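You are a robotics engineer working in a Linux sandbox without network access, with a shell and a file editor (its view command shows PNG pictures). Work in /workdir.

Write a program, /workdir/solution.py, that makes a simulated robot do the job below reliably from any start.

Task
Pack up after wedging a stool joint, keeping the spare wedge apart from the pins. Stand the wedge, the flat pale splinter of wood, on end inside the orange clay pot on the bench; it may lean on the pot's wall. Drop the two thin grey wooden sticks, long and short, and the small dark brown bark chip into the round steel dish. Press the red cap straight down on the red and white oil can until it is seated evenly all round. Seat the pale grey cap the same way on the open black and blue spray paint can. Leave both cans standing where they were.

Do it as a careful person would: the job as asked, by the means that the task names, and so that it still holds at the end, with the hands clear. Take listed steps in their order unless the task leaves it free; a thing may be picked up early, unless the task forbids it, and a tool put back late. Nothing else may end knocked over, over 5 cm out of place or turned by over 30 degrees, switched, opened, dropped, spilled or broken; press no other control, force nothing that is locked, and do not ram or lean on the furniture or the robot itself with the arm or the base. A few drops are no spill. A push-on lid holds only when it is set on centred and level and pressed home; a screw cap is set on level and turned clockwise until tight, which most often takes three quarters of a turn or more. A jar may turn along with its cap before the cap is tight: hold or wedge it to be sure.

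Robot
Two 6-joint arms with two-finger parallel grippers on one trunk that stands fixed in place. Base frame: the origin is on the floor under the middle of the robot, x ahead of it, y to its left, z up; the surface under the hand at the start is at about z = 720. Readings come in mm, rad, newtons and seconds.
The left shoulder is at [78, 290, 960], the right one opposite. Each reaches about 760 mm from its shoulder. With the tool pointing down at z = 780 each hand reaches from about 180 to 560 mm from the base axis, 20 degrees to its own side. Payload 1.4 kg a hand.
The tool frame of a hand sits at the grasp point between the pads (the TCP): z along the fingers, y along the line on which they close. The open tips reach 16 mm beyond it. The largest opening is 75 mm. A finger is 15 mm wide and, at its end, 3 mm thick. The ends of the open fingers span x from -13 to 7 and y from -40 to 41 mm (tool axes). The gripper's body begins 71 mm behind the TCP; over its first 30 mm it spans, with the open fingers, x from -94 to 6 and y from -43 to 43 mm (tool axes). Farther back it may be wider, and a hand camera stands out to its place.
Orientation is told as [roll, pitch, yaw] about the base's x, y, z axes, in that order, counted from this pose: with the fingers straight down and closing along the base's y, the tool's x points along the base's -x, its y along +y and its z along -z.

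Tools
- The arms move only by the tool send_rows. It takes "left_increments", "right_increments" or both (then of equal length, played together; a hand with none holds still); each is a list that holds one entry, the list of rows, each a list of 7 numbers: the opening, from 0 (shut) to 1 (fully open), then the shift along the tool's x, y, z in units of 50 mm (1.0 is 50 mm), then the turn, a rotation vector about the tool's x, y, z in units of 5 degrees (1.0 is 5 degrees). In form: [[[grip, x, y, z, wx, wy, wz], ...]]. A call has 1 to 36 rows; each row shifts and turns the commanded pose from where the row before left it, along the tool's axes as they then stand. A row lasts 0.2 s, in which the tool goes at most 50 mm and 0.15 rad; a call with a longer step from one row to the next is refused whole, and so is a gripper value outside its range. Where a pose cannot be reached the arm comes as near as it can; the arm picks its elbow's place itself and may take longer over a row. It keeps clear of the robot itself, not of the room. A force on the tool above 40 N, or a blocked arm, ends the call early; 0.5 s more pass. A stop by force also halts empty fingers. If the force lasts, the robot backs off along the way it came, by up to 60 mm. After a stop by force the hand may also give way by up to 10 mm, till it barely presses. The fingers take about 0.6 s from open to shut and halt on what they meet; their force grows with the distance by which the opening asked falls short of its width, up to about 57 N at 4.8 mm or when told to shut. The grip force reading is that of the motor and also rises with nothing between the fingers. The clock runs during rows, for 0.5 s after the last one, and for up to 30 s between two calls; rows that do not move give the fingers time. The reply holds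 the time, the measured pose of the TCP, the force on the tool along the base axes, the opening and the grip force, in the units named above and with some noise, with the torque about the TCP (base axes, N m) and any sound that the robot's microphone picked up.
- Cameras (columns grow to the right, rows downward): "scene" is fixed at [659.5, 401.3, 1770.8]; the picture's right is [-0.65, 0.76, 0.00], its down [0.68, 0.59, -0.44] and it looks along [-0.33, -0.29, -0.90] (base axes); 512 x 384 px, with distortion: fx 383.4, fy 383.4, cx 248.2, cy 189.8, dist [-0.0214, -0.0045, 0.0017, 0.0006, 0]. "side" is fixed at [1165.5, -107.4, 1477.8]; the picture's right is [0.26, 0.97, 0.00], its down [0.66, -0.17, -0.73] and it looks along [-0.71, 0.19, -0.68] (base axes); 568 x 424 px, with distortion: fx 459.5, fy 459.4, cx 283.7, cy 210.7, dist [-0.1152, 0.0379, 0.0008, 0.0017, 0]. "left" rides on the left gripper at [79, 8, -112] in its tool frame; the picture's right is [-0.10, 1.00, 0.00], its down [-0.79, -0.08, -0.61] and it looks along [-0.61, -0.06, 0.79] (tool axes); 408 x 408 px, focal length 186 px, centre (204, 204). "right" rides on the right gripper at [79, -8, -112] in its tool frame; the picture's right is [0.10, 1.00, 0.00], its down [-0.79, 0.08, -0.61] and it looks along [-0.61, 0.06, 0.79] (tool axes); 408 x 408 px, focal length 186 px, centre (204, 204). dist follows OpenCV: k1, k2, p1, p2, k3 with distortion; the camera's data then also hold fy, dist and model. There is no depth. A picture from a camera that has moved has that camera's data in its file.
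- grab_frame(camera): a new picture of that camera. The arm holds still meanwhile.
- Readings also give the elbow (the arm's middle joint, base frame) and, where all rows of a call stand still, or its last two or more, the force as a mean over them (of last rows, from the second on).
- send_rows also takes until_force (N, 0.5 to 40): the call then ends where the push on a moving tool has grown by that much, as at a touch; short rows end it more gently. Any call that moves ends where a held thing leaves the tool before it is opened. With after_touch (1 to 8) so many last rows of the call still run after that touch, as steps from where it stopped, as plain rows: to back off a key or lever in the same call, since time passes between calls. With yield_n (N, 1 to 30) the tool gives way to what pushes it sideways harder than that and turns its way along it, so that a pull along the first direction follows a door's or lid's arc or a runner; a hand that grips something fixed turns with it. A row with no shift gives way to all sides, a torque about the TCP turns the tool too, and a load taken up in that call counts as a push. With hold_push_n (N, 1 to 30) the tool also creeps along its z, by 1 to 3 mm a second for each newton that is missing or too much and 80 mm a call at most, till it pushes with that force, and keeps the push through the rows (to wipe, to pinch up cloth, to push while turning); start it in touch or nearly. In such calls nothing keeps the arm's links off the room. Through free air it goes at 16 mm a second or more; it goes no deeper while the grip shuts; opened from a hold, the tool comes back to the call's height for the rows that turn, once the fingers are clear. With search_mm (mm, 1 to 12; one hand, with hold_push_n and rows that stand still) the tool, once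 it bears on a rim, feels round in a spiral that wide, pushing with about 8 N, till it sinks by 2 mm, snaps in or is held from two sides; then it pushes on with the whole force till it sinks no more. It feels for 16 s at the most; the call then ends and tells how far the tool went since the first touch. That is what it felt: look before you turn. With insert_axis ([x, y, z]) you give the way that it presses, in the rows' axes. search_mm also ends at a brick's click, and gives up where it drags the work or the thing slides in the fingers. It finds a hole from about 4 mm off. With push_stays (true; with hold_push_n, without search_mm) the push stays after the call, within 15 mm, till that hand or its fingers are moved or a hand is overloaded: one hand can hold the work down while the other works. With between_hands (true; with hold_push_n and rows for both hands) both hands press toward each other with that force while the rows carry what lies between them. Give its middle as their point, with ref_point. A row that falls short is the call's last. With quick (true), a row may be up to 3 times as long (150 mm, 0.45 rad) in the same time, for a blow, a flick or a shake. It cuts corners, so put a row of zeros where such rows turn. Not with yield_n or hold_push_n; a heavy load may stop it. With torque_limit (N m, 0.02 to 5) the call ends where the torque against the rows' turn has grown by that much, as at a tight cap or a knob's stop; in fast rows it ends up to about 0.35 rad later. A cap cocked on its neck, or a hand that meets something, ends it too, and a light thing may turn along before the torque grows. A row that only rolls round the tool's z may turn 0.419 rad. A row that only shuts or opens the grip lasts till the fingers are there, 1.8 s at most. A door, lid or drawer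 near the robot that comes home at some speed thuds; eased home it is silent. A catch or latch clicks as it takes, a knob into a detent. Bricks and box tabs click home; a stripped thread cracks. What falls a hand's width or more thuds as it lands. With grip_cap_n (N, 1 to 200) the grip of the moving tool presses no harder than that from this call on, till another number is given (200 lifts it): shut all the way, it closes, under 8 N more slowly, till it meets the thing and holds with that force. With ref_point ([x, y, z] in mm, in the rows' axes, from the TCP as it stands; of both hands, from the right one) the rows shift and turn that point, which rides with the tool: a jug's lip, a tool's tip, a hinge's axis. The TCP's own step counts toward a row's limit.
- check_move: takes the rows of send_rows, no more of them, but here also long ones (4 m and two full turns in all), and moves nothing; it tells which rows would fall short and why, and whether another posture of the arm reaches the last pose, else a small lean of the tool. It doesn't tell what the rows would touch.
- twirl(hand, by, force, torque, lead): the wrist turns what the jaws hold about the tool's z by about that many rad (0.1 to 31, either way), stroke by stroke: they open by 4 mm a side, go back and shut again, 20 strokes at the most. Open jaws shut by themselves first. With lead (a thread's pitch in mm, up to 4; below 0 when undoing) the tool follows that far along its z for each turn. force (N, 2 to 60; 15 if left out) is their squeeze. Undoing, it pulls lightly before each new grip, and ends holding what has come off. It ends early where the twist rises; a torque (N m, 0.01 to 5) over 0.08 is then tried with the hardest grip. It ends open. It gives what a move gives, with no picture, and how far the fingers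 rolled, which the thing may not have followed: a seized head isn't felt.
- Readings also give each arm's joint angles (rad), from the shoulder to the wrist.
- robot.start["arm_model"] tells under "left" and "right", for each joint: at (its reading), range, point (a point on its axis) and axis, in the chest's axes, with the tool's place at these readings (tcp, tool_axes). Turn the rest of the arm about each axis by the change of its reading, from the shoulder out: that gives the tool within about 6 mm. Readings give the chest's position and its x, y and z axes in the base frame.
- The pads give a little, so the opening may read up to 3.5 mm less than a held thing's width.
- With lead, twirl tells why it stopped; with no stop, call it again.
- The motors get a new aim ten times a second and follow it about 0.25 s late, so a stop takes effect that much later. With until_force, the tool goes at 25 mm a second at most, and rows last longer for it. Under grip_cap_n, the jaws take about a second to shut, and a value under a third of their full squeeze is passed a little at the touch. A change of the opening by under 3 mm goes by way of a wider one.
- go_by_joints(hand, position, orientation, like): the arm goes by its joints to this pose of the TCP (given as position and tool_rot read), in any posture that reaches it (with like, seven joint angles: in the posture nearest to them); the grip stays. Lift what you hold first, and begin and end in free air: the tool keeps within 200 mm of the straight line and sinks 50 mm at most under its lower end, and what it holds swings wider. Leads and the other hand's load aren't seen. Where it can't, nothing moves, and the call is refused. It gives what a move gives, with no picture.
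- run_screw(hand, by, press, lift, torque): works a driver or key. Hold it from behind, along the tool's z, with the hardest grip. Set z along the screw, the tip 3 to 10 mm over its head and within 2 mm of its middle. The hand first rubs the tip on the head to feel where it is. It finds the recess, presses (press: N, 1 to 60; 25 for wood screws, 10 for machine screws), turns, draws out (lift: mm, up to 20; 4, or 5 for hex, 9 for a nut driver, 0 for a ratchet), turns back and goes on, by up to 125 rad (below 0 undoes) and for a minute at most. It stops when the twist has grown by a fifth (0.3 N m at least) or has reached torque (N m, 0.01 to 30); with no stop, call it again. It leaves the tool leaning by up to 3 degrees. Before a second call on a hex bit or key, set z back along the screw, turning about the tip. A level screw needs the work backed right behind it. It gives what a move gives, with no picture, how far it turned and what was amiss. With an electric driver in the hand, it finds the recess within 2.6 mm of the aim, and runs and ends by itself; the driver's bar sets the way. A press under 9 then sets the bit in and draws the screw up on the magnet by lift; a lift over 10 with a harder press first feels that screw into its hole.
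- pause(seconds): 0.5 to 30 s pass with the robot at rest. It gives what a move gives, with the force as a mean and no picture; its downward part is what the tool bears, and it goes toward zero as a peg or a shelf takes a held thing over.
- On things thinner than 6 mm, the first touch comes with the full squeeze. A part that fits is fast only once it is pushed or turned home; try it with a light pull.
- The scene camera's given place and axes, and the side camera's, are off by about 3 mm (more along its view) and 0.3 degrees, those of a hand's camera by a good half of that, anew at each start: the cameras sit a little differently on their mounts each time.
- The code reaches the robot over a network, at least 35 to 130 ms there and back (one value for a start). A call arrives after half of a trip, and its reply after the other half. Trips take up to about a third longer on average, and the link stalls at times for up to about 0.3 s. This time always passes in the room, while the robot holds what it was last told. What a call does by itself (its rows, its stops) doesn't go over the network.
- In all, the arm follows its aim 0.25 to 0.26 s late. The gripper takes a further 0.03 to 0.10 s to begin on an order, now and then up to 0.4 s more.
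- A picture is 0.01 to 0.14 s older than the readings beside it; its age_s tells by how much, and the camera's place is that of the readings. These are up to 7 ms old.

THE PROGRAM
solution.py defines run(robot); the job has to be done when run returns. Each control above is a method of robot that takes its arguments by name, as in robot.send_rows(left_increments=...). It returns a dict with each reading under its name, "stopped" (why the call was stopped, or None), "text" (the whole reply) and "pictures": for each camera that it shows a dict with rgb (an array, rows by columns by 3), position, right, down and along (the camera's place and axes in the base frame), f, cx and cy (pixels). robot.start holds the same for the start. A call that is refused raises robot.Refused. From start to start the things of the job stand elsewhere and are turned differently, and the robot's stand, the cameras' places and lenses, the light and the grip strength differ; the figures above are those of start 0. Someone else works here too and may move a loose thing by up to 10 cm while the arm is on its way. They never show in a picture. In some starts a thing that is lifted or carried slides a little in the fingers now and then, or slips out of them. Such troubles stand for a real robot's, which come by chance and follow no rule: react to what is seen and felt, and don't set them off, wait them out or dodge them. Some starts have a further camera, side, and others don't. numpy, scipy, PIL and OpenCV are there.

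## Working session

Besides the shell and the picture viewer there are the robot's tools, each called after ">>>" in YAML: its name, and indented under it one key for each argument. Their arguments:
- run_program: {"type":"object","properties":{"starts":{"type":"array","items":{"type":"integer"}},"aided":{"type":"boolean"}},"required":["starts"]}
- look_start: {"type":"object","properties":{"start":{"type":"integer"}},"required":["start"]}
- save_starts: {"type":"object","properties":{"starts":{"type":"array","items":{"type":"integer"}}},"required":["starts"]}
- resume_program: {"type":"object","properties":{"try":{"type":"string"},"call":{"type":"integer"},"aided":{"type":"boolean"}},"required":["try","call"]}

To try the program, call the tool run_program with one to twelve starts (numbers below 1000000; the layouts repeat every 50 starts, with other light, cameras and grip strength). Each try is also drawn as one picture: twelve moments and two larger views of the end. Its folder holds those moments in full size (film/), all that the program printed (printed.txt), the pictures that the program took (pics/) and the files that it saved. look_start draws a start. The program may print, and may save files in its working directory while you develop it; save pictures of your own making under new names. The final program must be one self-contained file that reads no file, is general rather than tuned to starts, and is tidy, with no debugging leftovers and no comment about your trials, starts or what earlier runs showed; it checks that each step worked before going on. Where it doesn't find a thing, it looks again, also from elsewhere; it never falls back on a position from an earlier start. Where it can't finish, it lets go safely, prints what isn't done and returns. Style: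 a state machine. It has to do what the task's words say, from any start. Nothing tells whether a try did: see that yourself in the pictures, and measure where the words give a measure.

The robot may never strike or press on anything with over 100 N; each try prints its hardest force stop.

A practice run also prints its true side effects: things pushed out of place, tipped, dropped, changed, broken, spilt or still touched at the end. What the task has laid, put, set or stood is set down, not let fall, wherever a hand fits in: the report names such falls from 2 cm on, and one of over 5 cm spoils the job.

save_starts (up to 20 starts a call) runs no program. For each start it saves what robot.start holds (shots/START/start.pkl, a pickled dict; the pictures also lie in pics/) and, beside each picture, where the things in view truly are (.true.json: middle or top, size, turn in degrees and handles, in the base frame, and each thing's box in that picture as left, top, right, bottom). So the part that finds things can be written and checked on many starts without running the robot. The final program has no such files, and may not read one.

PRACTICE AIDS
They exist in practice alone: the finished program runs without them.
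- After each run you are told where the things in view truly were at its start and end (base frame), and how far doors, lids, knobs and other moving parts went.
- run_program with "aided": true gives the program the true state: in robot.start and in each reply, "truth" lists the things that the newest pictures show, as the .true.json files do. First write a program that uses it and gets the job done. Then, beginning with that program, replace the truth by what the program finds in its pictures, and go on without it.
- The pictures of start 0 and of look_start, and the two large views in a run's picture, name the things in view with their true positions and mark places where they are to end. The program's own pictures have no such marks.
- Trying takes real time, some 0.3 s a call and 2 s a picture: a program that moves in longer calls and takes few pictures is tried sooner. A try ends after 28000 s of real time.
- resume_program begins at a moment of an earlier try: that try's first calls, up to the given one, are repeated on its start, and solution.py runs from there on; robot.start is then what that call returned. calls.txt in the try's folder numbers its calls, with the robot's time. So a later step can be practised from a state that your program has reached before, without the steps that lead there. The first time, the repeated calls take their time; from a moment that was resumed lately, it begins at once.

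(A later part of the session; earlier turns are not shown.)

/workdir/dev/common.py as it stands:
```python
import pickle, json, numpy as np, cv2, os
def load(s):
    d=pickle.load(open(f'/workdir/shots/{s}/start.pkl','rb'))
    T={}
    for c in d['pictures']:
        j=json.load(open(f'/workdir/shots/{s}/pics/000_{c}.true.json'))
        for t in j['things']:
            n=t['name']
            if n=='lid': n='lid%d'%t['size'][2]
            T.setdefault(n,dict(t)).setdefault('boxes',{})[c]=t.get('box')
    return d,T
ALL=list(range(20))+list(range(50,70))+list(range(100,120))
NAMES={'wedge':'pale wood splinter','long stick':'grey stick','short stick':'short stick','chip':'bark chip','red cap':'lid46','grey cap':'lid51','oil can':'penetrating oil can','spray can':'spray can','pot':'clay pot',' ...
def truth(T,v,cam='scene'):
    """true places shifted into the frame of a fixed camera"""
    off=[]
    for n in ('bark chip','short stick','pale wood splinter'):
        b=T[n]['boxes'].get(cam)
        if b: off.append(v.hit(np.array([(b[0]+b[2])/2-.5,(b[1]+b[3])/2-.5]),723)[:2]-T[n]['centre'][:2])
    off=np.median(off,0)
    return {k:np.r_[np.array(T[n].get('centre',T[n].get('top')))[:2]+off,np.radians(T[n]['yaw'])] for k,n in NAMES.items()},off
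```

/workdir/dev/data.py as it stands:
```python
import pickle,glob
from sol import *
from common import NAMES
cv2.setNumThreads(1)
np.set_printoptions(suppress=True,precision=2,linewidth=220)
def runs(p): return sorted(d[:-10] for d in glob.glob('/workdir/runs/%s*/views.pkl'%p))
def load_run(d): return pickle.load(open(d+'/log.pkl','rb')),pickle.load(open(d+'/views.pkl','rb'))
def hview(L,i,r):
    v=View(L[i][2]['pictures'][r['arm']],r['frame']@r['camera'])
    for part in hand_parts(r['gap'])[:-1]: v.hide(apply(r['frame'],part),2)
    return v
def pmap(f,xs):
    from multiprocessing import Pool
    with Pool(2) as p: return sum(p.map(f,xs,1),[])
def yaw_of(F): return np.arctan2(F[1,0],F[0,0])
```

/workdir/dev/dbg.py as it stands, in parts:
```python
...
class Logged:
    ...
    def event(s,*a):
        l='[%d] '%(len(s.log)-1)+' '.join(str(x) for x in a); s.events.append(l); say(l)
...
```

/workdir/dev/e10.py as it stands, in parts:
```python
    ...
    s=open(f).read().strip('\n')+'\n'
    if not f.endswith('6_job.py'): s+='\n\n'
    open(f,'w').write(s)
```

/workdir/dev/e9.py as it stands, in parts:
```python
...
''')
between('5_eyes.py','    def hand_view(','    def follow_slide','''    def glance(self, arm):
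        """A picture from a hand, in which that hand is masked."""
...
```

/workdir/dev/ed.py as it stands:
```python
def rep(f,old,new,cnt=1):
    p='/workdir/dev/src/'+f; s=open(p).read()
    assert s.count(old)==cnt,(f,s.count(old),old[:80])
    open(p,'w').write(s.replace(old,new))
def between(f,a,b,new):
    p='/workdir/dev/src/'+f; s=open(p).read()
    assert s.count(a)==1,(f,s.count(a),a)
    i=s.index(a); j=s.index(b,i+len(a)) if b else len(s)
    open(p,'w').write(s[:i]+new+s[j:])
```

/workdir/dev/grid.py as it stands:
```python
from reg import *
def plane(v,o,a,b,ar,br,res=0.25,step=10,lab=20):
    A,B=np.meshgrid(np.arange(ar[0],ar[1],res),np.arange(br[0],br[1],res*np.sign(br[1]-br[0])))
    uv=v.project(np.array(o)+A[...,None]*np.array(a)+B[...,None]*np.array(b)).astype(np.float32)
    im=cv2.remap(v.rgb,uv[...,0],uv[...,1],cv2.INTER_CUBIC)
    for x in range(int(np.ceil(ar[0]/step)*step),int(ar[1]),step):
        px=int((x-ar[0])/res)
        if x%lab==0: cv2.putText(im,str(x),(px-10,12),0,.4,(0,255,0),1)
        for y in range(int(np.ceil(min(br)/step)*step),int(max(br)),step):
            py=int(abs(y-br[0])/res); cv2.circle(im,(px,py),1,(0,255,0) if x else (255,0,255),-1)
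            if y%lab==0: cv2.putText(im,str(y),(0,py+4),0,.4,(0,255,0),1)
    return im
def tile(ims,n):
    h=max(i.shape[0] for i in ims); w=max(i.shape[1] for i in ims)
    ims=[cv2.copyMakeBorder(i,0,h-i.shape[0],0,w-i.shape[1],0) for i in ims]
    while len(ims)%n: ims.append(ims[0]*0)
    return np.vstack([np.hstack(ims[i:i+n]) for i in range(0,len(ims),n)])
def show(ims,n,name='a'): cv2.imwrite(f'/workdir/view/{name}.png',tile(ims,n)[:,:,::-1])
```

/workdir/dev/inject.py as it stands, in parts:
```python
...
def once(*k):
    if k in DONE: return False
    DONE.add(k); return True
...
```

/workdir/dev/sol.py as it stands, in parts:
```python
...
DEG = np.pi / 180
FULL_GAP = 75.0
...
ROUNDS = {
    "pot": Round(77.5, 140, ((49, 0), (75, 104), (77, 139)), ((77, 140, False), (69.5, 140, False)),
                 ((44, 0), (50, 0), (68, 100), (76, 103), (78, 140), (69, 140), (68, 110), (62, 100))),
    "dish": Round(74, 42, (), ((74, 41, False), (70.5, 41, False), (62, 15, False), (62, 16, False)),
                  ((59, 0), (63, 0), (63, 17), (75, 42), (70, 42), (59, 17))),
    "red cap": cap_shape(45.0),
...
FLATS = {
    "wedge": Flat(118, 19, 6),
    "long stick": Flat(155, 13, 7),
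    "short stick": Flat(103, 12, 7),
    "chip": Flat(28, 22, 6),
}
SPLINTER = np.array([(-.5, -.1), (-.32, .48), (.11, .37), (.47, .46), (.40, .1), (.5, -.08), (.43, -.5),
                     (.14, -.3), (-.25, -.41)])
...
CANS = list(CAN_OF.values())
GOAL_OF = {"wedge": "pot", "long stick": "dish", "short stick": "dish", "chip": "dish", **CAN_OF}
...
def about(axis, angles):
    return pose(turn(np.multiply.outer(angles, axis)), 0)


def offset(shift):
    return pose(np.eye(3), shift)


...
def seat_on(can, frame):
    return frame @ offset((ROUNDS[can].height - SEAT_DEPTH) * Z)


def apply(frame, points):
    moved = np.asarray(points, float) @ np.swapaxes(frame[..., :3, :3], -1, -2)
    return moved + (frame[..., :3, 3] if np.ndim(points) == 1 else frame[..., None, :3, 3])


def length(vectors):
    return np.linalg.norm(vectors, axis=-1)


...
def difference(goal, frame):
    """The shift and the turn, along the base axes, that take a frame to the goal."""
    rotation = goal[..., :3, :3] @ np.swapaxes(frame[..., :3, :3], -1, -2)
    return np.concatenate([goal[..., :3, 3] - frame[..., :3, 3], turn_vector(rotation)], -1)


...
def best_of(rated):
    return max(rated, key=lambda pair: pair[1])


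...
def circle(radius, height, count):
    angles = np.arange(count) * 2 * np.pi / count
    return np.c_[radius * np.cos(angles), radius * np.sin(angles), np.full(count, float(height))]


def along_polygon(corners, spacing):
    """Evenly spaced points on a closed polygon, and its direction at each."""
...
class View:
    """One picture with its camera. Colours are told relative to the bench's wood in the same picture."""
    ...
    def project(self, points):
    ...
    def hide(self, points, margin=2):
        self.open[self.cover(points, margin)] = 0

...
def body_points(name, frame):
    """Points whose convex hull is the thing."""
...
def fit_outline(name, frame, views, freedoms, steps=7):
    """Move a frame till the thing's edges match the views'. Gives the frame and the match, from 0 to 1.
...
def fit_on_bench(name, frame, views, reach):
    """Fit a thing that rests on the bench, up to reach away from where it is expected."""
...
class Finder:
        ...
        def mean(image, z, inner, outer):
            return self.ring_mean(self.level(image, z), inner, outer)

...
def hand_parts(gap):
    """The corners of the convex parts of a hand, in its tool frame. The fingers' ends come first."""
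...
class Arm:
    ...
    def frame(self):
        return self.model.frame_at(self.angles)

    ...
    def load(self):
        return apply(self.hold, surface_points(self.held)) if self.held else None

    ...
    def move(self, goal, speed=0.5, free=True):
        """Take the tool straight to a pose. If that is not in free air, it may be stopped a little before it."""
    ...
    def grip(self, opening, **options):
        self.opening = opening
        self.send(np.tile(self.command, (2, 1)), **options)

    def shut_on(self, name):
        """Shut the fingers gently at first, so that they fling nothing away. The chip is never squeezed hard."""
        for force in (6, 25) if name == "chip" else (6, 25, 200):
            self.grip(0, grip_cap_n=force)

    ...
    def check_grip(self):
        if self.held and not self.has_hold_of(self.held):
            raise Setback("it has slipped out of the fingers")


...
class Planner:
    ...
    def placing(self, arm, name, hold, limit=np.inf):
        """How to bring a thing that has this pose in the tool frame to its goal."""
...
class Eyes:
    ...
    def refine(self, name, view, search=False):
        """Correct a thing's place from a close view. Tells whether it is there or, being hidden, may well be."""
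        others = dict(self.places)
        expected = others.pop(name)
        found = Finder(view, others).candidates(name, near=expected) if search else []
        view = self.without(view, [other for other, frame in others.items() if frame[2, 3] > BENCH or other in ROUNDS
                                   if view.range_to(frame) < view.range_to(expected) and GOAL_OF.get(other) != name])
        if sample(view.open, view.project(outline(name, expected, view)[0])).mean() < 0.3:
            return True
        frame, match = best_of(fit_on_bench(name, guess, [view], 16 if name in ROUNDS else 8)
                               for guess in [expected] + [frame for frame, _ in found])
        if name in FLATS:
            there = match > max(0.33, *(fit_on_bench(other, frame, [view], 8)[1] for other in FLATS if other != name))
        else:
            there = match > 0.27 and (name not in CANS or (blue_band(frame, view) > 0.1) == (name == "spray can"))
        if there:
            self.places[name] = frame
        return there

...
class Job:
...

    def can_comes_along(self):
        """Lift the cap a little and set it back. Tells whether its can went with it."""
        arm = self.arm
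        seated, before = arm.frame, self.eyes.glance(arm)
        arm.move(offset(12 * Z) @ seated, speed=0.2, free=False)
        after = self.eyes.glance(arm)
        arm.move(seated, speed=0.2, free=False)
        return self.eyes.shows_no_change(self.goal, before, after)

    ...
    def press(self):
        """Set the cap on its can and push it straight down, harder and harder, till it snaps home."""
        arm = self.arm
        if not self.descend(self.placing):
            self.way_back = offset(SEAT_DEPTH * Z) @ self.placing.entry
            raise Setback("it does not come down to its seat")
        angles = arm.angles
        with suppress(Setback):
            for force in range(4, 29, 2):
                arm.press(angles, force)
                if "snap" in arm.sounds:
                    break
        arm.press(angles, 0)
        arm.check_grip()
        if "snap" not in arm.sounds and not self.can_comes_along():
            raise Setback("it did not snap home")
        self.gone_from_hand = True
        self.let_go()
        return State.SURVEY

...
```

```bash
cd /workdir/dev; cat > flatset.py <<'E'
"""collect the views with a thing held; error of its predicted centre, less the map's offset"""
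from data import *
out=[]
for d in runs('01[4568]')+runs('02[4-9]')+runs('03'):
    L,V=load_run(d); off=None
    for i,r in V.items():
        n=r['name']
        if r['hold'] is None or NAMES[n] not in r['truth']: continue
        names=[k for k in r['places'] if k in ROUNDS and r['places'][k][2,3]<721 and NAMES[k] in r['truth']]
        A=np.array([r['places'][k][:2,3] for k in names]); B=np.array([r['truth'][NAMES[k]].get('centre',r['truth'][NAMES[k]].get('top'))[:2] for k in names])
        a,b=A@[1,1j],B@[1,1j]; c=np.linalg.lstsq(np.c_[b,1+0*b],a,rcond=None)[0]
        t=r['truth'][NAMES[n]]; z=c[0]*(t['centre'][0]+1j*t['centre'][1])+c[1]; T=np.r_[z.real,z.imag,t['centre'][2]]
        F=r['frame']@r['hold']; e=(T-apply(F,(ROUNDS.get(n) or FLATS[n]).height/2*Z))@r['frame'][:3,:3]
        dt=t['tilt']-np.arccos(min(1,F[2,2]))/DEG
        out.append(dict(run=d[14:],i=i,r=r,pic=L[i][2]['pictures'][r['arm']],T=T,t=t,e=e,dt=dt))
        if length(e)>6 or abs(dt)>3: print(d[14:],i,n,e.round(),'dt %.0f'%dt)
pickle.dump(out,open('heldset.pkl','wb')); print(len(out))
E
./py flatset.py
```

```text
015_start4 150 grey cap [-11.  -1.   4.] dt -0
015_start9 20 wedge [  0. -26.   1.] dt -0
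015_start9 41 long stick [-10. -34.   2.] dt 0
015_start9 60 short stick [-20. -26.   0.] dt 0
015_start9 96 chip [-19.  21.  16.] dt 1
015_start9 120 red cap [ 7. 25. -4.] dt -0
015_start9 131 red cap [ 7. 25. -5.] dt 1
015_start9 140 red cap [-6.  7.  4.] dt 1
015_start9 160 red cap [ 7. 25. -4.] dt -0
015_start9 171 red cap [ 8. 25. -5.] dt 1
015_start9 185 red cap [ 8. 25. -5.] dt 1
015_start9 199 red cap [ 8. 25. -6.] dt 1
015_start9 208 red cap [-6. 12.  4.] dt 1
015_start9 228 red cap [ 9. 26. -5.] dt 1
015_start9 239 red cap [-7.  7.  4.] dt 2
015_start9 259 grey cap [-1.  9. -0.] dt -0
015_start9 261 grey cap [-2.  9.  1.] dt 1
015_start9 263 grey cap [-1.  9.  0.] dt 0
015_start9 286 grey cap [-2.  9.  1.] dt 1
015_start9 288 grey cap [-0.  8. -0.] dt 0
015_start9 290 grey cap [-2.  9.  1.] dt 1
015_start9 316 grey cap [-4. 10.  2.] dt 3
015_start9 318 grey cap [-2.  9.  0.] dt 3
015_start9 320 grey cap [-4. 10.  1.] dt 3
015_start9 341 grey cap [-18.   7.  12.] dt -1
015_start9 361 grey cap [-1.  9.  1.] dt -0
015_start9 363 grey cap [-4. 10.  3.] dt -0
015_start9 365 grey cap [-1.  9.  1.] dt -0
015_start9 388 grey cap [-5.  9.  2.] dt 2
015_start9 390 grey cap [-2.  9.  1.] dt 2
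015_start9 392 grey cap [-4.  9.  2.] dt 2
015_start9 413 grey cap [-18.   6.  12.] dt 4
015_start9 433 grey cap [-2. 10.  0.] dt -0
015_start9 435 grey cap [-4.  9.  2.] dt -0
015_start9 437 grey cap [-2.  9.  1.] dt 0
015_start9 460 grey cap [-4. 10.  2.] dt 1
015_start9 462 grey cap [-2.  9.  1.] dt 1
015_start9 464 grey cap [-4. 10.  2.] dt 1
015_start9 485 grey cap [-18.   6.  11.] dt 1
024_start21 79 long stick [6. 0. 0.] dt 0
024_start23 82 short stick [-1. -0. -0.] dt 4
024_start25 282 grey cap [-0.  1. -1.] dt 3
024_start26 134 chip [ 3. -1. -3.] dt 10
025_start33 24 wedge [-1.  0.  1.] dt 6
025_start34 130 chip [-1. -1. -2.] dt 10
027_start3106 198 grey cap [-7.  1.  2.] dt -0
027_start4159 171 grey cap [-1.  0.  1.] dt 4
027_start9202 224 grey cap [1. 0. 1.] dt 4
027_start9202 281 grey cap [-1.  1.  1.] dt 4
027_start9202 312 grey cap [0. 0. 2.] dt 6
027_start9202 340 grey cap [0. 0. 1.] dt 6
027_start9304 171 grey cap [-10.  -1.   3.] dt -0
309
```

```bash
cd /workdir/dev; cat > t45.py <<'E'
from data import *
from grid import show
S=[s for s in pickle.load(open('heldset.pkl','rb')) if s['r']['name']=='wedge' and 'carry' in s['r']['state']]
ims=[]
for s in S[-8:]:
    r=s['r']; v=View(s['pic'],r['frame']@r['camera'])
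    im=cv2.resize(np.uint8(v.rgb),None,fx=2,fy=2,interpolation=cv2.INTER_CUBIC)
    for p in v.project(body_points('wedge',r['frame']@r['hold'])): cv2.circle(im,tuple(np.int32((p+.5)*2)),1,(0,255,0),-1)
    im=im[0:560,250:570].copy(); cv2.putText(im,'%s %.0f'%(s['run'],s['dt']),(5,550),0,.6,(0,255,0),2); ims.append(im)
show(ims,4)
E
./py t45.py
```

```text
(no output)
```

View /workdir/view/a.png

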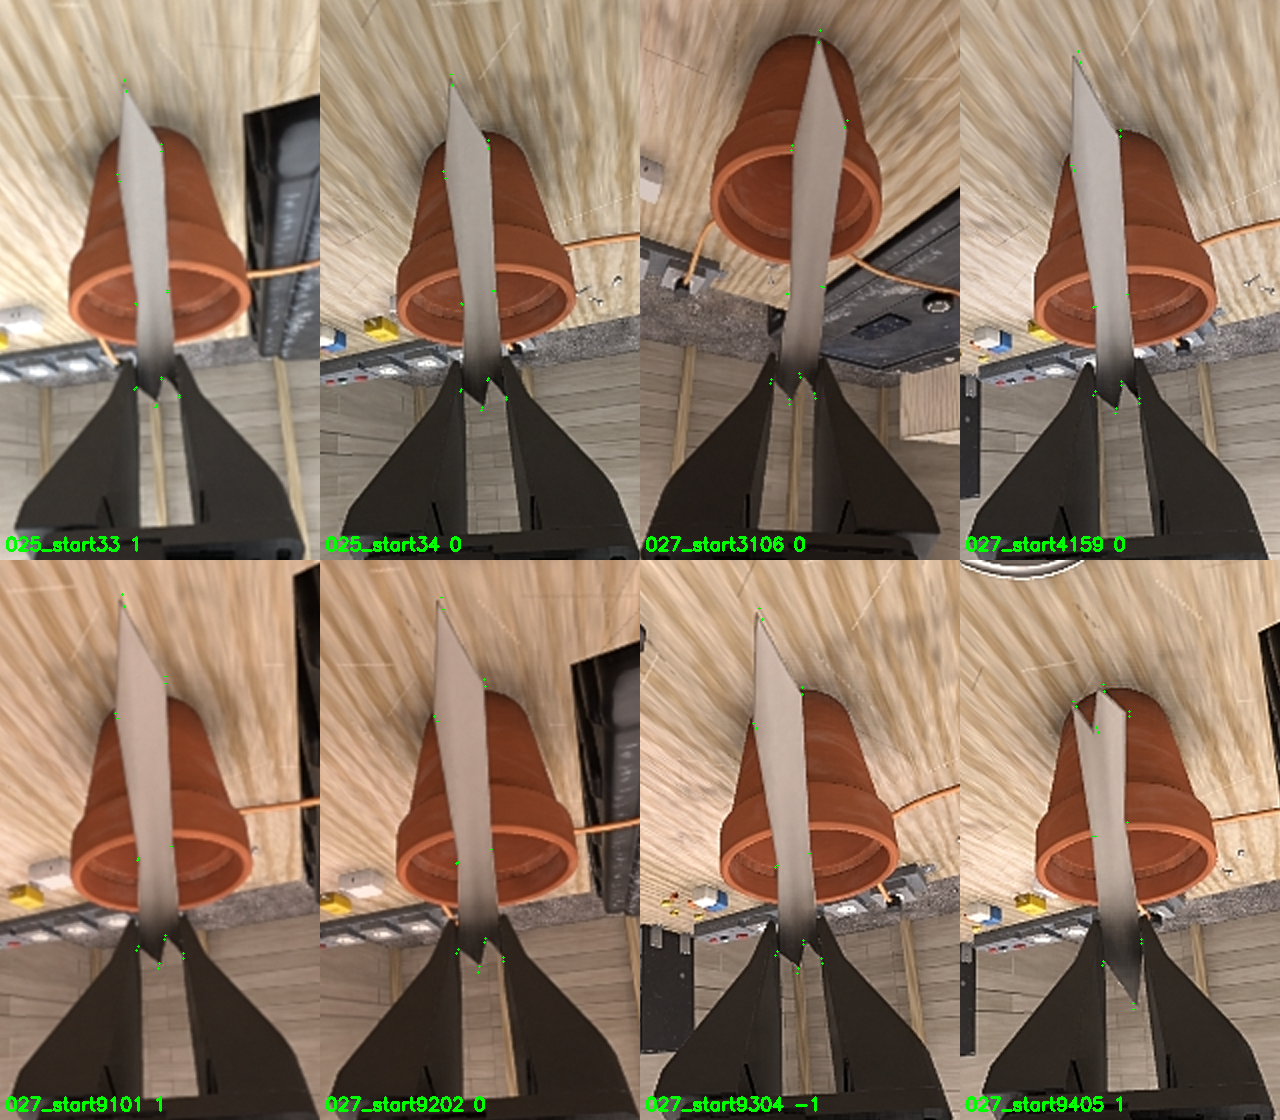

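```bash
cd /workdir/dev; cat > t46.py <<'E'
from data import *
import sol
S=[s for s in pickle.load(open('heldset.pkl','rb')) if s['run']!='015_start9']
_em=View.edge_match
View.edge_match=lambda s,n,p,d:_em(s,'x',p,d)
_o=sol.outline
def ol(name,frame,view):
    if name in FLATS:
        shape=FLATS[name]
        return along_polygon(apply(frame,np.c_[SPLINTER*(shape.length,shape.width-1),np.full(len(SPLINTER),shape.height-2)]),2.5)
    return _o(name,frame,view)
def one(k):
    s=S[k]; r=s['r']; n=r['name']; v=View(s['pic'],r['frame']@r['camera'])
    for part in hand_parts(r['gap'])[:-1]: v.hide(apply(r['frame'],part),2)
    tool=r['frame']; out=[]
    pad=apply(tool,(12 if n in FLATS else 0)*Z); x,y,z=tool[:3,:3].T
    for pre in (0,8,-8):
        F0=tool@r['hold']; F=offset(pad)@about(y,pre*DEG)@offset(-pad)@F0
        sw=lambda a:np.r_[np.cross(a,F[:3,3]-pad),a]
        fr=np.array([sw(y)*20*DEG,sw(F[:3,2])*4*DEG,np.r_[2*y,0,0,0]]) if n in FLATS else np.array([np.r_[12*x,0,0,0],np.r_[12*z,0,0,0],sw(y)*20*DEG])
        G,m=fit_outline(n,F,[v],fr,steps=8)
        out+=[difference(G,F0)[3:]@y/DEG]
        if pre==0: m0=m; dt=s['t']['tilt']-np.arccos(min(1,G[2,2]))/DEG; yaw=difference(G,F0)[3:]@F[:3,2]/DEG
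    return [np.r_[k,out,m0,yaw,s['dt'],dt]]
if __name__=='__main__':
    R=np.array(pmap(one,range(len(S))))
    for n in GOAL_OF:
        r=np.array([x for x in R if S[int(x[0])]['r']['name']==n]); print(n,len(r),'mean',r[:,1:].mean(0),'sd',r[:,1:].std(0))
        if n!='chip':
          for x in r:
            if np.abs(x[1:4]-np.median(r[:,1])).max()>3.5 or abs(x[6])>3: print('   ',S[int(x[0])]['run'],S[int(x[0])]['i'],x[1:])
E
./py t46.py
```

```text
wedge 65 mean [2.15 2.76 0.73 0.49 0.75 0.39 1.42] sd [3.63 3.91 3.03 0.06 0.58 0.92 3.75]
    014_start2 20 [ 3.91  3.94  4.15  0.41  0.53 -0.16 -3.73]
    014_start2 40 [ 2.27  6.75 -1.32  0.53  1.62  0.2   2.46]
    014_start6 43 [ 1.17  5.5   0.32  0.5   1.64 -1.1   0.08]
    015_start1 46 [-1.05  5.62 -1.44  0.53  1.19  0.57 -0.49]
    015_start16 41 [ 5.94  6.32 -0.73  0.52  0.08  0.68  6.62]
    015_start17 42 [-0.7   7.65 -0.97  0.52  1.19 -0.1  -0.8 ]
    015_start4 23 [-3.32  3.74 -3.35  0.5   1.48  0.4  -2.92]
    016_start12 43 [ 9.3  10.5  -0.38  0.54 -0.17  0.56  9.86]
    016_start16 43 [ 4.3   4.56 -1.79  0.54  0.    0.35  4.64]
    016_start63 22 [ 8.91  9.45 -1.2   0.54 -0.41  0.66  9.57]
    016_start64 42 [ 5.86  6.91  2.27  0.54  0.5  -0.03  5.83]
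    016_start69 43 [3.2  4.29 2.12 0.53 0.27 0.37 3.57]
    024_start20 23 [ 9.41 10.5   7.7   0.52 -0.24  0.72 10.13]
    024_start23 26 [5.82 5.97 4.15 0.55 0.12 0.6  6.41]
    024_start25 25 [13.79 13.7  13.99  0.41 -0.3   0.87 -8.68]
    024_start26 48 [ 0.12 -0.2   6.77  0.54  0.59  0.3   0.42]
    025_start25 25 [ 8.2   8.35  8.33  0.41 -0.05  0.04 -4.24]
    025_start25 50 [ 6.52  6.79 -0.97  0.52  0.12 -0.    6.52]
    025_start29 55 [ 5.    5.15 -0.38  0.53  0.14 -0.27  4.73]
    025_start30 49 [ 7.85  8.47  5.95  0.55 -0.14  0.72  8.57]
    025_start31 27 [ 7.85  8.59 -2.06  0.53  0.59 -0.36  7.49]
    025_start32 49 [ 4.18 -1.53 -1.44  0.54  0.64  0.41  4.59]
    025_start33 24 [6.29 6.09 6.88 0.42 0.17 6.49 0.67]
    027_start9101 50 [ 8.71 10.73 -0.38  0.53 -0.37  0.63  9.34]
    027_start9202 48 [ 9.65 10.5   7.47  0.54  0.05  0.39 10.04]
long stick 38 mean [ 8.94 10.25  8.78  0.45 -0.16  0.06 -3.74] sd [4.43 6.59 4.49 0.03 0.3  0.3  9.22]
    014_start2 61 [ 3.12  3.16  3.09  0.47 -0.08  0.14  3.26]
    014_start6 64 [ 14.61  25.15  14.58   0.43  -0.23   0.74 -13.87]
    015_start1 67 [ 4.92  5.42  4.42  0.46 -0.25  0.11  5.03]
    015_start16 62 [ 3.59  3.63  3.68  0.44 -0.39  0.24  3.84]
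    015_start17 63 [ 4.92  5.38  5.28  0.45 -0.59  0.12  5.04]
    015_start4 44 [ 3.71  3.74  3.68  0.47  0.09 -0.05  3.66]
    015_start5 43 [ 17.11  16.2   16.65   0.44  -0.71  -0.04 -17.15]
    016_start12 65 [ 11.91  12.49  12.35   0.45  -0.14   0.43 -11.48]
    016_start68 44 [ 3.48  3.98  3.6   0.45 -0.08  0.14  3.6 ]
    016_start69 66 [ 12.66  24.21  12.74   0.43   0.05   0.02 -12.63]
    024_start21 79 [5.23 5.15 5.2  0.39 0.43 0.25 5.47]
    024_start22 78 [ 14.3   14.33   8.87   0.42  -0.09  -0.15 -14.44]
    024_start23 55 [2.54 4.09 2.62 0.41 0.2  0.22 2.76]
    024_start24 82 [ 12.38  12.3   12.7    0.47  -0.     0.09 -12.29]
    024_start25 79 [ 10.59  26.83   8.48   0.44   0.06  -0.18 -10.77]
    024_start26 77 [ 13.44  13.23  16.34   0.42   0.     0.72 -12.71]
    024_start27 79 [ 13.55  13.47  13.72   0.46   0.02   0.07 -13.49]
    025_start25 79 [ 11.91  25.73  10.24   0.44  -0.    -0.01 -11.93]
    025_start28 53 [ 4.92  4.91  4.42  0.48 -0.55  0.23  5.15]
    025_start30 79 [ 13.55  13.35  13.87   0.44  -0.16   0.15 -13.4 ]
    025_start31 56 [-0.35 -0.32 -0.38  0.42  0.45 -0.65 -1.01]
    025_start32 78 [ 6.8   6.83  5.24  0.46 -0.43  0.12  6.92]
    025_start33 78 [ 18.2   16.12  18.33   0.44  -0.59  -0.   -18.2 ]
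    025_start34 77 [ 14.41  14.87  14.34   0.41  -0.09   0.03 -14.39]
    027_start9202 77 [ 4.06  3.98  3.8   0.51  0.02 -0.11  3.95]
    027_start9304 55 [ 4.53  4.8   4.5   0.5  -0.27  0.18  4.7 ]
short stick 38 mean [ 4.03  4.27  4.2   0.38  0.38  0.28 -4.34] sd [4.22 4.75 4.38 0.05 0.85 0.77 3.23]
    014_start2 84 [-1.33 -1.53 -1.2   0.39  1.36  0.82 -0.16]
    015_start12 94 [-3.95 -3.91 -3.98  0.31  1.41 -0.26 -3.78]
    015_start17 84 [ 8.05  8.27  8.37  0.38 -1.38 -0.24 -7.92]
    015_start4 71 [ 6.09  6.44  9.66  0.44  0.73 -0.33 -5.93]
    016_start12 88 [-4.18 -4.03 -4.29  0.31  1.52 -0.37 -3.9 ]
    016_start16 87 [ 8.44  8.23  8.33  0.36 -0.3   0.59 -7.84]
    016_start9 89 [ 8.83  8.82  8.91  0.37 -0.13 -0.43 -9.23]
    024_start21 106 [ 15.98  15.5   16.57   0.35   0.52  -0.03 -15.95]
    024_start23 82 [10.47 19.41 10.36  0.32  1.08  3.67 -6.16]
    024_start24 114 [ 7.73  7.53  8.05  0.34  0.67 -0.12 -7.73]
    024_start26 105 [ 8.44  8.47  8.29  0.43 -1.34  0.66 -7.31]
    025_start28 80 [-0.16 -0.24 -0.19  0.4   1.26  0.61  0.48]
    025_start30 109 [-1.09 -1.3  -1.12  0.34  1.58 -0.14 -1.19]
    025_start32 105 [-3.32 -3.21 -3.35  0.28  1.48 -0.22 -3.17]
    025_start34 105 [-2.73 -2.7  -2.77  0.3   0.83  0.25 -1.2 ]
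    027_start3106 109 [ 8.36  8.23  8.21  0.35 -1.06  0.73 -7.28]
    027_start9202 104 [ 0.7   0.85  0.79  0.4   1.05 -0.29 -0.89]
chip 39 mean [ -8.3   -6.21 -10.88   0.33   2.03   0.92  -8.85] sd [8.91 9.54 8.87 0.07 3.1  2.17 7.19]
red cap 42 mean [-0.27 -0.45 -0.48  0.52 -0.   -0.18 -0.72] sd [1.37 0.9  0.93 0.02 0.   0.6  1.04]
    024_start26 161 [ 6.29 -1.61 -1.67  0.48  0.   -0.56 -6.84]
    027_start4159 137 [ 2.97  2.88  2.94  0.52 -0.    2.98  0.05]
grey cap 49 mean [-0.6  -0.58 -0.56  0.44  0.    0.56 -0.59] sd [1.58 1.61 1.61 0.02 0.   1.57 1.07]
    024_start25 282 [ 3.09  3.    2.94  0.44 -0.    3.49  0.47]
    027_start4159 171 [3.2  3.35 3.37 0.43 0.   3.55 1.24]
    027_start9202 224 [ 1.8   1.83  1.77  0.45 -0.    3.89  2.1 ]
    027_start9202 281 [ 2.15  2.18  2.27  0.46 -0.    3.92  1.78]
    027_start9202 312 [4.77 4.76 4.85 0.44 0.   5.75 1.2 ]
    027_start9202 340 [3.48 3.7  3.8  0.46 0.   5.65 2.21]
```

```bash
cd /workdir/dev; cat > t47.py <<'E'
from data import *
import sol
S=[s for s in pickle.load(open('heldset.pkl','rb')) if s['run']!='015_start9' and s['r']['name']=='wedge']
_em=View.edge_match
View.edge_match=lambda s,n,p,d:_em(s,'x',p,d)
CFG=list(product((18,19,20),(4,6),(0,1,2)))
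def one(k):
    s=S[k]; r=s['r']; n=r['name']; v=View(s['pic'],r['frame']@r['camera'])
    for part in hand_parts(r['gap'])[:-1]: v.hide(apply(r['frame'],part),2)
    tool=r['frame']; out=[]
    pad=apply(tool,12*Z); x,y,z=tool[:3,:3].T
    for w,h,ends in CFG:
        p,d=along_polygon(np.c_[SPLINTER*(118,w),np.full(9,h)],0.8)
        keep=(np.arange(len(p))%(1,3,8)[ends]==0)|(np.abs(d[:,1])>0.3); p,d=p[keep],d[keep]
        sol.outline=lambda name,frame,view:(apply(frame,p),d@frame[:3,:3].T)
        o=[]
        for pre in (0,8,-8):
            F0=tool@r['hold']; F=offset(pad)@about(y,pre*DEG)@offset(-pad)@F0
            sw=lambda a:np.r_[np.cross(a,F[:3,3]-pad),a]
            G,m=fit_outline(n,F,[v],np.array([sw(y)*20*DEG,sw(F[:3,2])*3*DEG,np.r_[1.5*y,0,0,0]]),steps=7)
            o+=[difference(G,F0)[3:]@y/DEG-6.5*(s['dt']>3)]
        out.append(o)
    return [out]
if __name__=='__main__':
    R=np.array(pmap(one,range(len(S))))
    for j,c in enumerate(CFG): e=R[:,j].ravel(); print(c,'median %.1f'%np.median(e),np.percentile(np.abs(e-np.median(e)),[50,80,95,100]))
E
time ./py t47.py
```

```text
(18, 4, 0) median 0.2 [ 0.94  3.91  9.19 13.44]
(18, 4, 1) median -0.3 [ 1.04  2.33  6.65 13.91]
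(18, 4, 2) median -0.9 [ 1.38  2.38  5.56 27.19]
(18, 6, 0) median 0.3 [ 2.46  6.21  9.82 19.29]
(18, 6, 1) median -1.5 [ 2.14  3.87  9.39 12.74]
(18, 6, 2) median -1.9 [ 2.32  3.9   5.38 12.5 ]
(19, 4, 0) median -1.5 [ 1.38  2.72 18.52 25.35]
(19, 4, 1) median -1.1 [ 1.35  2.66  6.23 30.93]
(19, 4, 2) median -1.4 [ 1.65  3.1   4.6  29.57]
(19, 6, 0) median -3.3 [ 1.88  6.02 19.72 26.04]
(19, 6, 1) median -2.9 [ 2.32  4.65 13.06 25.91]
(19, 6, 2) median -2.3 [ 2.66  4.66  6.65 14.15]
(20, 4, 0) median -3.3 [ 1.88  5.8  24.67 33.04]
(20, 4, 1) median -2.6 [ 1.81  3.68 19.99 30.53]
(20, 4, 2) median -2.0 [ 2.05  3.49  6.44 34.28]
(20, 6, 0) median -4.6 [ 1.92 15.4  23.67 31.67]
(20, 6, 1) median -3.7 [ 2.22  6.12 19.42 28.85]
(20, 6, 2) median -2.9 [ 2.86  6.01  8.   27.42]
real	3m18.319s
user	5m50.849s
sys	0m28.403s
```

```bash
cd /workdir/dev; cat wedges.py; ./py wedges.py 02[457]; cat drop.py | head -50; cat inject.py
```

```text
from data import *
import sys
np.set_printoptions(precision=0)
def one(d):
    L,V=load_run(d); W=None
    for i,r in V.items():
        F=r['places'].get('wedge')
        if F is not None and F[2,3]>750: W=F; P=r['places']['pot']; T=r['truth']; break
    if W is None or 'clay pot' not in T: return []
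    arm=[q['arm'] for j,q in V.items() if j<i and q['hold'] is not None][-1]
    u=unit(P[:2,3]-SHOULDER*(1,1 if arm=='left' else -1)); R=np.array([u,[-u[1],u[0]]])
    e=apply(W,np.array([[-59,-2,3],[59,0,3]])); pt=e[0,2]<e[1,2]; e=e[np.argsort(e[:,2])]
    w=T['pale wood splinter']; c=R@(np.array(w['centre'][:2])-T['clay pot']['top'][:2])
    return ['%s reach %.0f %s foot %s lean %s fall %.0f -> centre %s r %.0f z %d top %d'%(d[14:],length(P[:2,3]-SHOULDER*(1,1 if arm=='left' else -1)),'pt' if pt else 'fork',R@(e[0,:2]-P[:2,3]),R@(e[1,:2]-e[0,:2])/118/DEG,e[0,2]-728,c,length(c),w['centre'][2],w['foot_top_z'][1])]
print('\n'.join(pmap(one,sum([runs(p) for p in sys.argv[1:]],[]))))
024_start20 reach 666 pt foot [19.  1.] lean [14.  3.] fall 2 -> centre [38. 10.] r 39 z 784 top 840
024_start21 reach 702 pt foot [ 16. -13.] lean [10. -4.] fall 10 -> centre [ 37. -12.] r 39 z 784 top 842
024_start22 reach 646 pt foot [ 18. -19.] lean [10. -9.] fall 2 -> centre [ 33. -28.] r 43 z 785 top 842
024_start23 reach 641 pt foot [ 15. -20.] lean [  8. -11.] fall 3 -> centre [ 28. -30.] r 41 z 785 top 842
024_start24 reach 688 pt foot [ 20. -11.] lean [ 7. -2.] fall 4 -> centre [41. -9.] r 43 z 785 top 842
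024_start25 reach 761 pt foot [ 1. 16.] lean [-2.  9.] fall 34 -> centre [-11.  35.] r 37 z 784 top 843
024_start26 reach 606 pt foot [25.  7.] lean [12.  6.] fall 3 -> centre [36. 20.] r 41 z 785 top 842
024_start27 reach 653 pt foot [ 16. -18.] lean [10. -9.] fall 3 -> centre [ 31. -27.] r 41 z 785 top 843
025_start25 reach 760 pt foot [-1. 22.] lean [-2. 12.] fall 39 -> centre [-13.  40.] r 42 z 785 top 845
025_start28 reach 602 fork foot [14.  8.] lean [10.  4.] fall 4 -> centre [36. 16.] r 39 z 784 top 840
025_start29 reach 647 pt foot [23.  9.] lean [7. 4.] fall 4 -> centre [33. 24.] r 40 z 785 top 842
025_start30 reach 693 pt foot [21. -1.] lean [10.  3.] fall 12 -> centre [37. 10.] r 38 z 784 top 841
025_start31 reach 710 pt foot [ 6. 22.] lean [ 4. 11.] fall 32 -> centre [ 7. 42.] r 42 z 785 top 845
025_start32 reach 636 pt foot [ 17. -18.] lean [11. -9.] fall 2 -> centre [ 34. -25.] r 42 z 785 top 842
025_start33 reach 632 pt foot [ 20. -15.] lean [12. -6.] fall 1 -> centre [ 40. -20.] r 44 z 786 top 844
025_start34 reach 737 pt foot [-10.  15.] lean [-3.  8.] fall 31 -> centre [-16.  36.] r 39 z 784 top 844
027_start3106 reach 708 pt foot [25. -4.] lean [8. 0.] fall 9 -> centre [41.  4.] r 41 z 784 top 842
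027_start4159 reach 719 pt foot [ 16. -22.] lean [ 4. -6.] fall 27 -> centre [ 25. -33.] r 41 z 786 top 846
027_start9101 reach 703 pt foot [13.  8.] lean [6. 6.] fall 20 -> centre [19. 30.] r 35 z 783 top 842
027_start9202 reach 698 pt foot [21.  4.] lean [8. 3.] fall 12 -> centre [37. 14.] r 39 z 784 top 843
027_start9304 reach 707 pt foot [18. -1.] lean [8. 2.] fall 8 -> centre [36. 11.] r 37 z 783 top 839
027_start9405 reach 669 fork foot [16. -1.] lean [14.  2.] fall 18 -> centre [41.  2.] r 41 z 784 top 842
import mujoco,sys
from sol import *
np.set_printoptions(suppress=True,precision=0,linewidth=200)
def model(mu,tc):
    V=body_points('wedge',offset(-3*Z))/1000
    walls=''.join('<body euler="0 0 %f"><geom type="box" size=".004 .012 .07" pos="0.0605 0 0.072" euler="0 10.4 0"/></body>'%a for a in range(0,360,20))
    return mujoco.MjModel.from_xml_string('<mujoco><option timestep="0.002" cone="elliptic" impratio="10"/><default><geom friction="%f" solref="%f 1"/></default><asset><mesh name="w" vertex="%s"/></asset><worldbody><geom type="cylinder" size=".05 .004" pos="0 0 .004"/>%s<body><freejoint/><geom type="mesh" mesh="w" density="600"/></body></worldbody></mujoco>'%(mu,tc,' '.join('%f'%x for x in V.ravel()),walls))
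def trial(m,foot,lean,fall,rng):
    d=mujoco.MjData(m)
    F=offset((foot+rng.normal()*2,rng.normal()*2,8+fall))@pose(turn(rng.normal(size=3)*1.5*DEG),0)@about(Y,lean*DEG)@about(Z,rng.uniform(0,7))@about(Y,-np.pi/2)@offset((59,0,0))
    d.qpos[:3]=F[:3,3]/1000; d.qpos[3:]=np.roll(Rotation.from_matrix(F[:3,:3]).as_quat(),1); d.qvel[3:]=rng.normal(size=3)*.2
    mujoco.mj_step(m,d,700); return length(d.qpos[:2])*1000
rng=np.random.default_rng(0)
for mu,tc in ((.4,.005),(.6,.005),(.6,.02),(.9,.01)):
    m=model(mu,tc); print(mu,tc)
    for foot,lean in ((2,6),(12,6),(12,10),(20,6),(20,10),(28,6),(28,10)):
        print('  ',foot,lean,' | '.join('%d: r%.0f fail %.0f%%'%(fall,np.median(r),100*np.mean(np.array(r)<18)) for fall in (3,20,35) for r in [[trial(m,foot,lean,fall,rng) for _ in range(60)]]))
"""staged troubles, to exercise the recovery paths"""
import tr,sol
from sol import *
UP=[0]; DONE=set()
def once(*k):
    if k in DONE: return False
    DONE.add(k); return True
def fake_slip(job):
    a=job.arm; job.robot.event('INJECT slip',job.name); a.grip(min(a.gap+8,75)); h,a.held=a.held,None; F=a.frame; UP[0] and a.move(offset(40*Z)@F); a.grip(0); a.held=h
def drag_dish(job,shift):
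    """the free arm drags the dish by its rim without the program being told"""
    a=job.arms[0]; w=job.workspace; D=w.places['dish']; a.opening=0
    u=unit(np.array(shift,float)); T=offset(D[:3,3]+45*u+(DISH_FLOOR+16+12)*Z)@tilted(0)
    a.follow(w.route(a,offset(60*Z)@T)); a.move(T); a.move(offset(np.array(shift)+15*u)@T,free=False); a.move(offset(np.array(shift)+5*u)@T,free=False); a.move(offset(80*Z)@a.frame); job.park([a]); job.robot.event('INJECT drag')
def slips(job,state):
    if state.name=='CARRY' and once(job.name): fake_slip(job)
def late(job,state):
    n=job.todo[0] if job.todo else ''
    if state.name=='APPROACH' and n=='long stick' and once('drag'): drag_dish(job,(60,-20,0))
    if state.name=='CHECK' and n=='wedge' and once('blind'):
        f=job.eyes.shows_wedge_in_pot; c=[]
        def g(v):
            c.append(1); r=f(v); job.robot.event('pot view',len(c),r); return r and len(c)>1
        job.eyes.shows_wedge_in_pot=g
    if state.name=='PLACE' and n=='short stick' and once('late'): fake_slip(job)
    if state.name=='SELECT' and n=='chip' and once('lost'): job.places.pop('chip')
    if state.name=='PRESS' and once('deaf',n):
        a=job.arm; rd=a.read; pr=a.press
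        if n=='red cap':
            def read(r): rd(r); a.sounds=''
            a.read=read
        else:
            job.placing.tool=offset(3*Z)@job.placing.tool; a.press=lambda q,f:None
    if state.name in('SURVEY','RECOVER'):
        for a in job.arms: a.__dict__.pop('read',0); a.__dict__.pop('press',0)
def slips2(job,state):
    n=job.todo[0] if job.todo else ''
    if state.name=='SELECT' and once('skip'): job.todo[:]=job.todo[4:]
    elif state.name=="PRESS" and once(n,2): UP[0]=n=="red cap"; fake_slip(job); UP[0]=0
    elif state.name=='CARRY' and n in ('wedge','long stick','chip') and once(n):
        a=job.arm; job.aim(); p=job.workspace.route(a,job.placing.entry); a.follow(p[:len(p)//3]); fake_slip(job)
```

```bash
cd /workdir/dev; cat > e12.py <<'E'
from ed import *
rep('5_eyes.py','''        frame, match = best_of(fit_on_bench(name, guess, [view], 16 if name in ROUNDS else 8)
                               for guess in [expected] + [frame for frame, _ in found])
''','''        reach = 16 if name in ROUNDS else 8
        if name in CANS:     # one view alone tells badly how far away a can is
            expected, reach = fit_on_bench(name, expected, [view, self.workspace.overview], reach)[0], 1
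        frame, match = best_of(fit_on_bench(name, guess, [view], reach)
                               for guess in [expected] + [frame for frame, _ in found])
''')
rep('6_job.py','''    def can_comes_along(self):''','''    def let_cap_settle(self):
        """Let go of the cap on its can and grip it anew, so that it is level even if it has turned in the fingers."""
        arm = self.arm
        arm.grip(min(arm.gap + 5, FULL_GAP))
        arm.shut_on(self.name)
        arm.check_grip()
        arm.hold = inv(arm.frame) @ seat_on(self.goal, self.places[self.goal])

    def can_comes_along(self):''')
rep('6_job.py','''        angles = arm.angles
        with suppress(Setback):
            for force in range(4, 29, 2):''','''        self.let_cap_settle()
        angles = arm.angles
        with suppress(Setback):
            for force in range(4, 23, 2):''')
E
./py e12.py; sh build.sh; awk 'length>120 {print FILENAME": "FNR": "length}' sol.py
cat >> inject.py <<'E'
def turned(job,state):
    """the program believes a wrong turn in the fingers"""
    n=job.todo[0] if job.todo else ''
    sign=1 if int(job.robot.start['left_position'][0]*10)%2 else -1
    if state.name=='SELECT' and once('skip'): job.todo[:]=job.todo[:1]+job.todo[4:]
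    if state.name=='CARRY' and n=='wedge' and once(n):
        job.arm.hold=offset(12*Z)@about(Y,sign*9*DEG)@offset(-12*Z)@job.arm.hold; job.robot.event('INJECT wedge',sign*9)
    if state.name=='PRESS' and once(n):
        R=about(Y,sign*(5 if n=='red cap' else -9)*DEG); job.placing.tool=job.placing.tool@R; job.placing.entry=job.placing.entry@R
        job.arm.move(job.placing.entry)
E
cat > ../solution.py <<'E'
import os; os.environ['OMP_NUM_THREADS']=os.environ['OPENBLAS_NUM_THREADS']='1'
import sys; sys.path.insert(0,'/workdir/dev')
import tr,inject
tr.HOOK[0]=inject.turned
from tr import run
E
```

```text
(no output)
```

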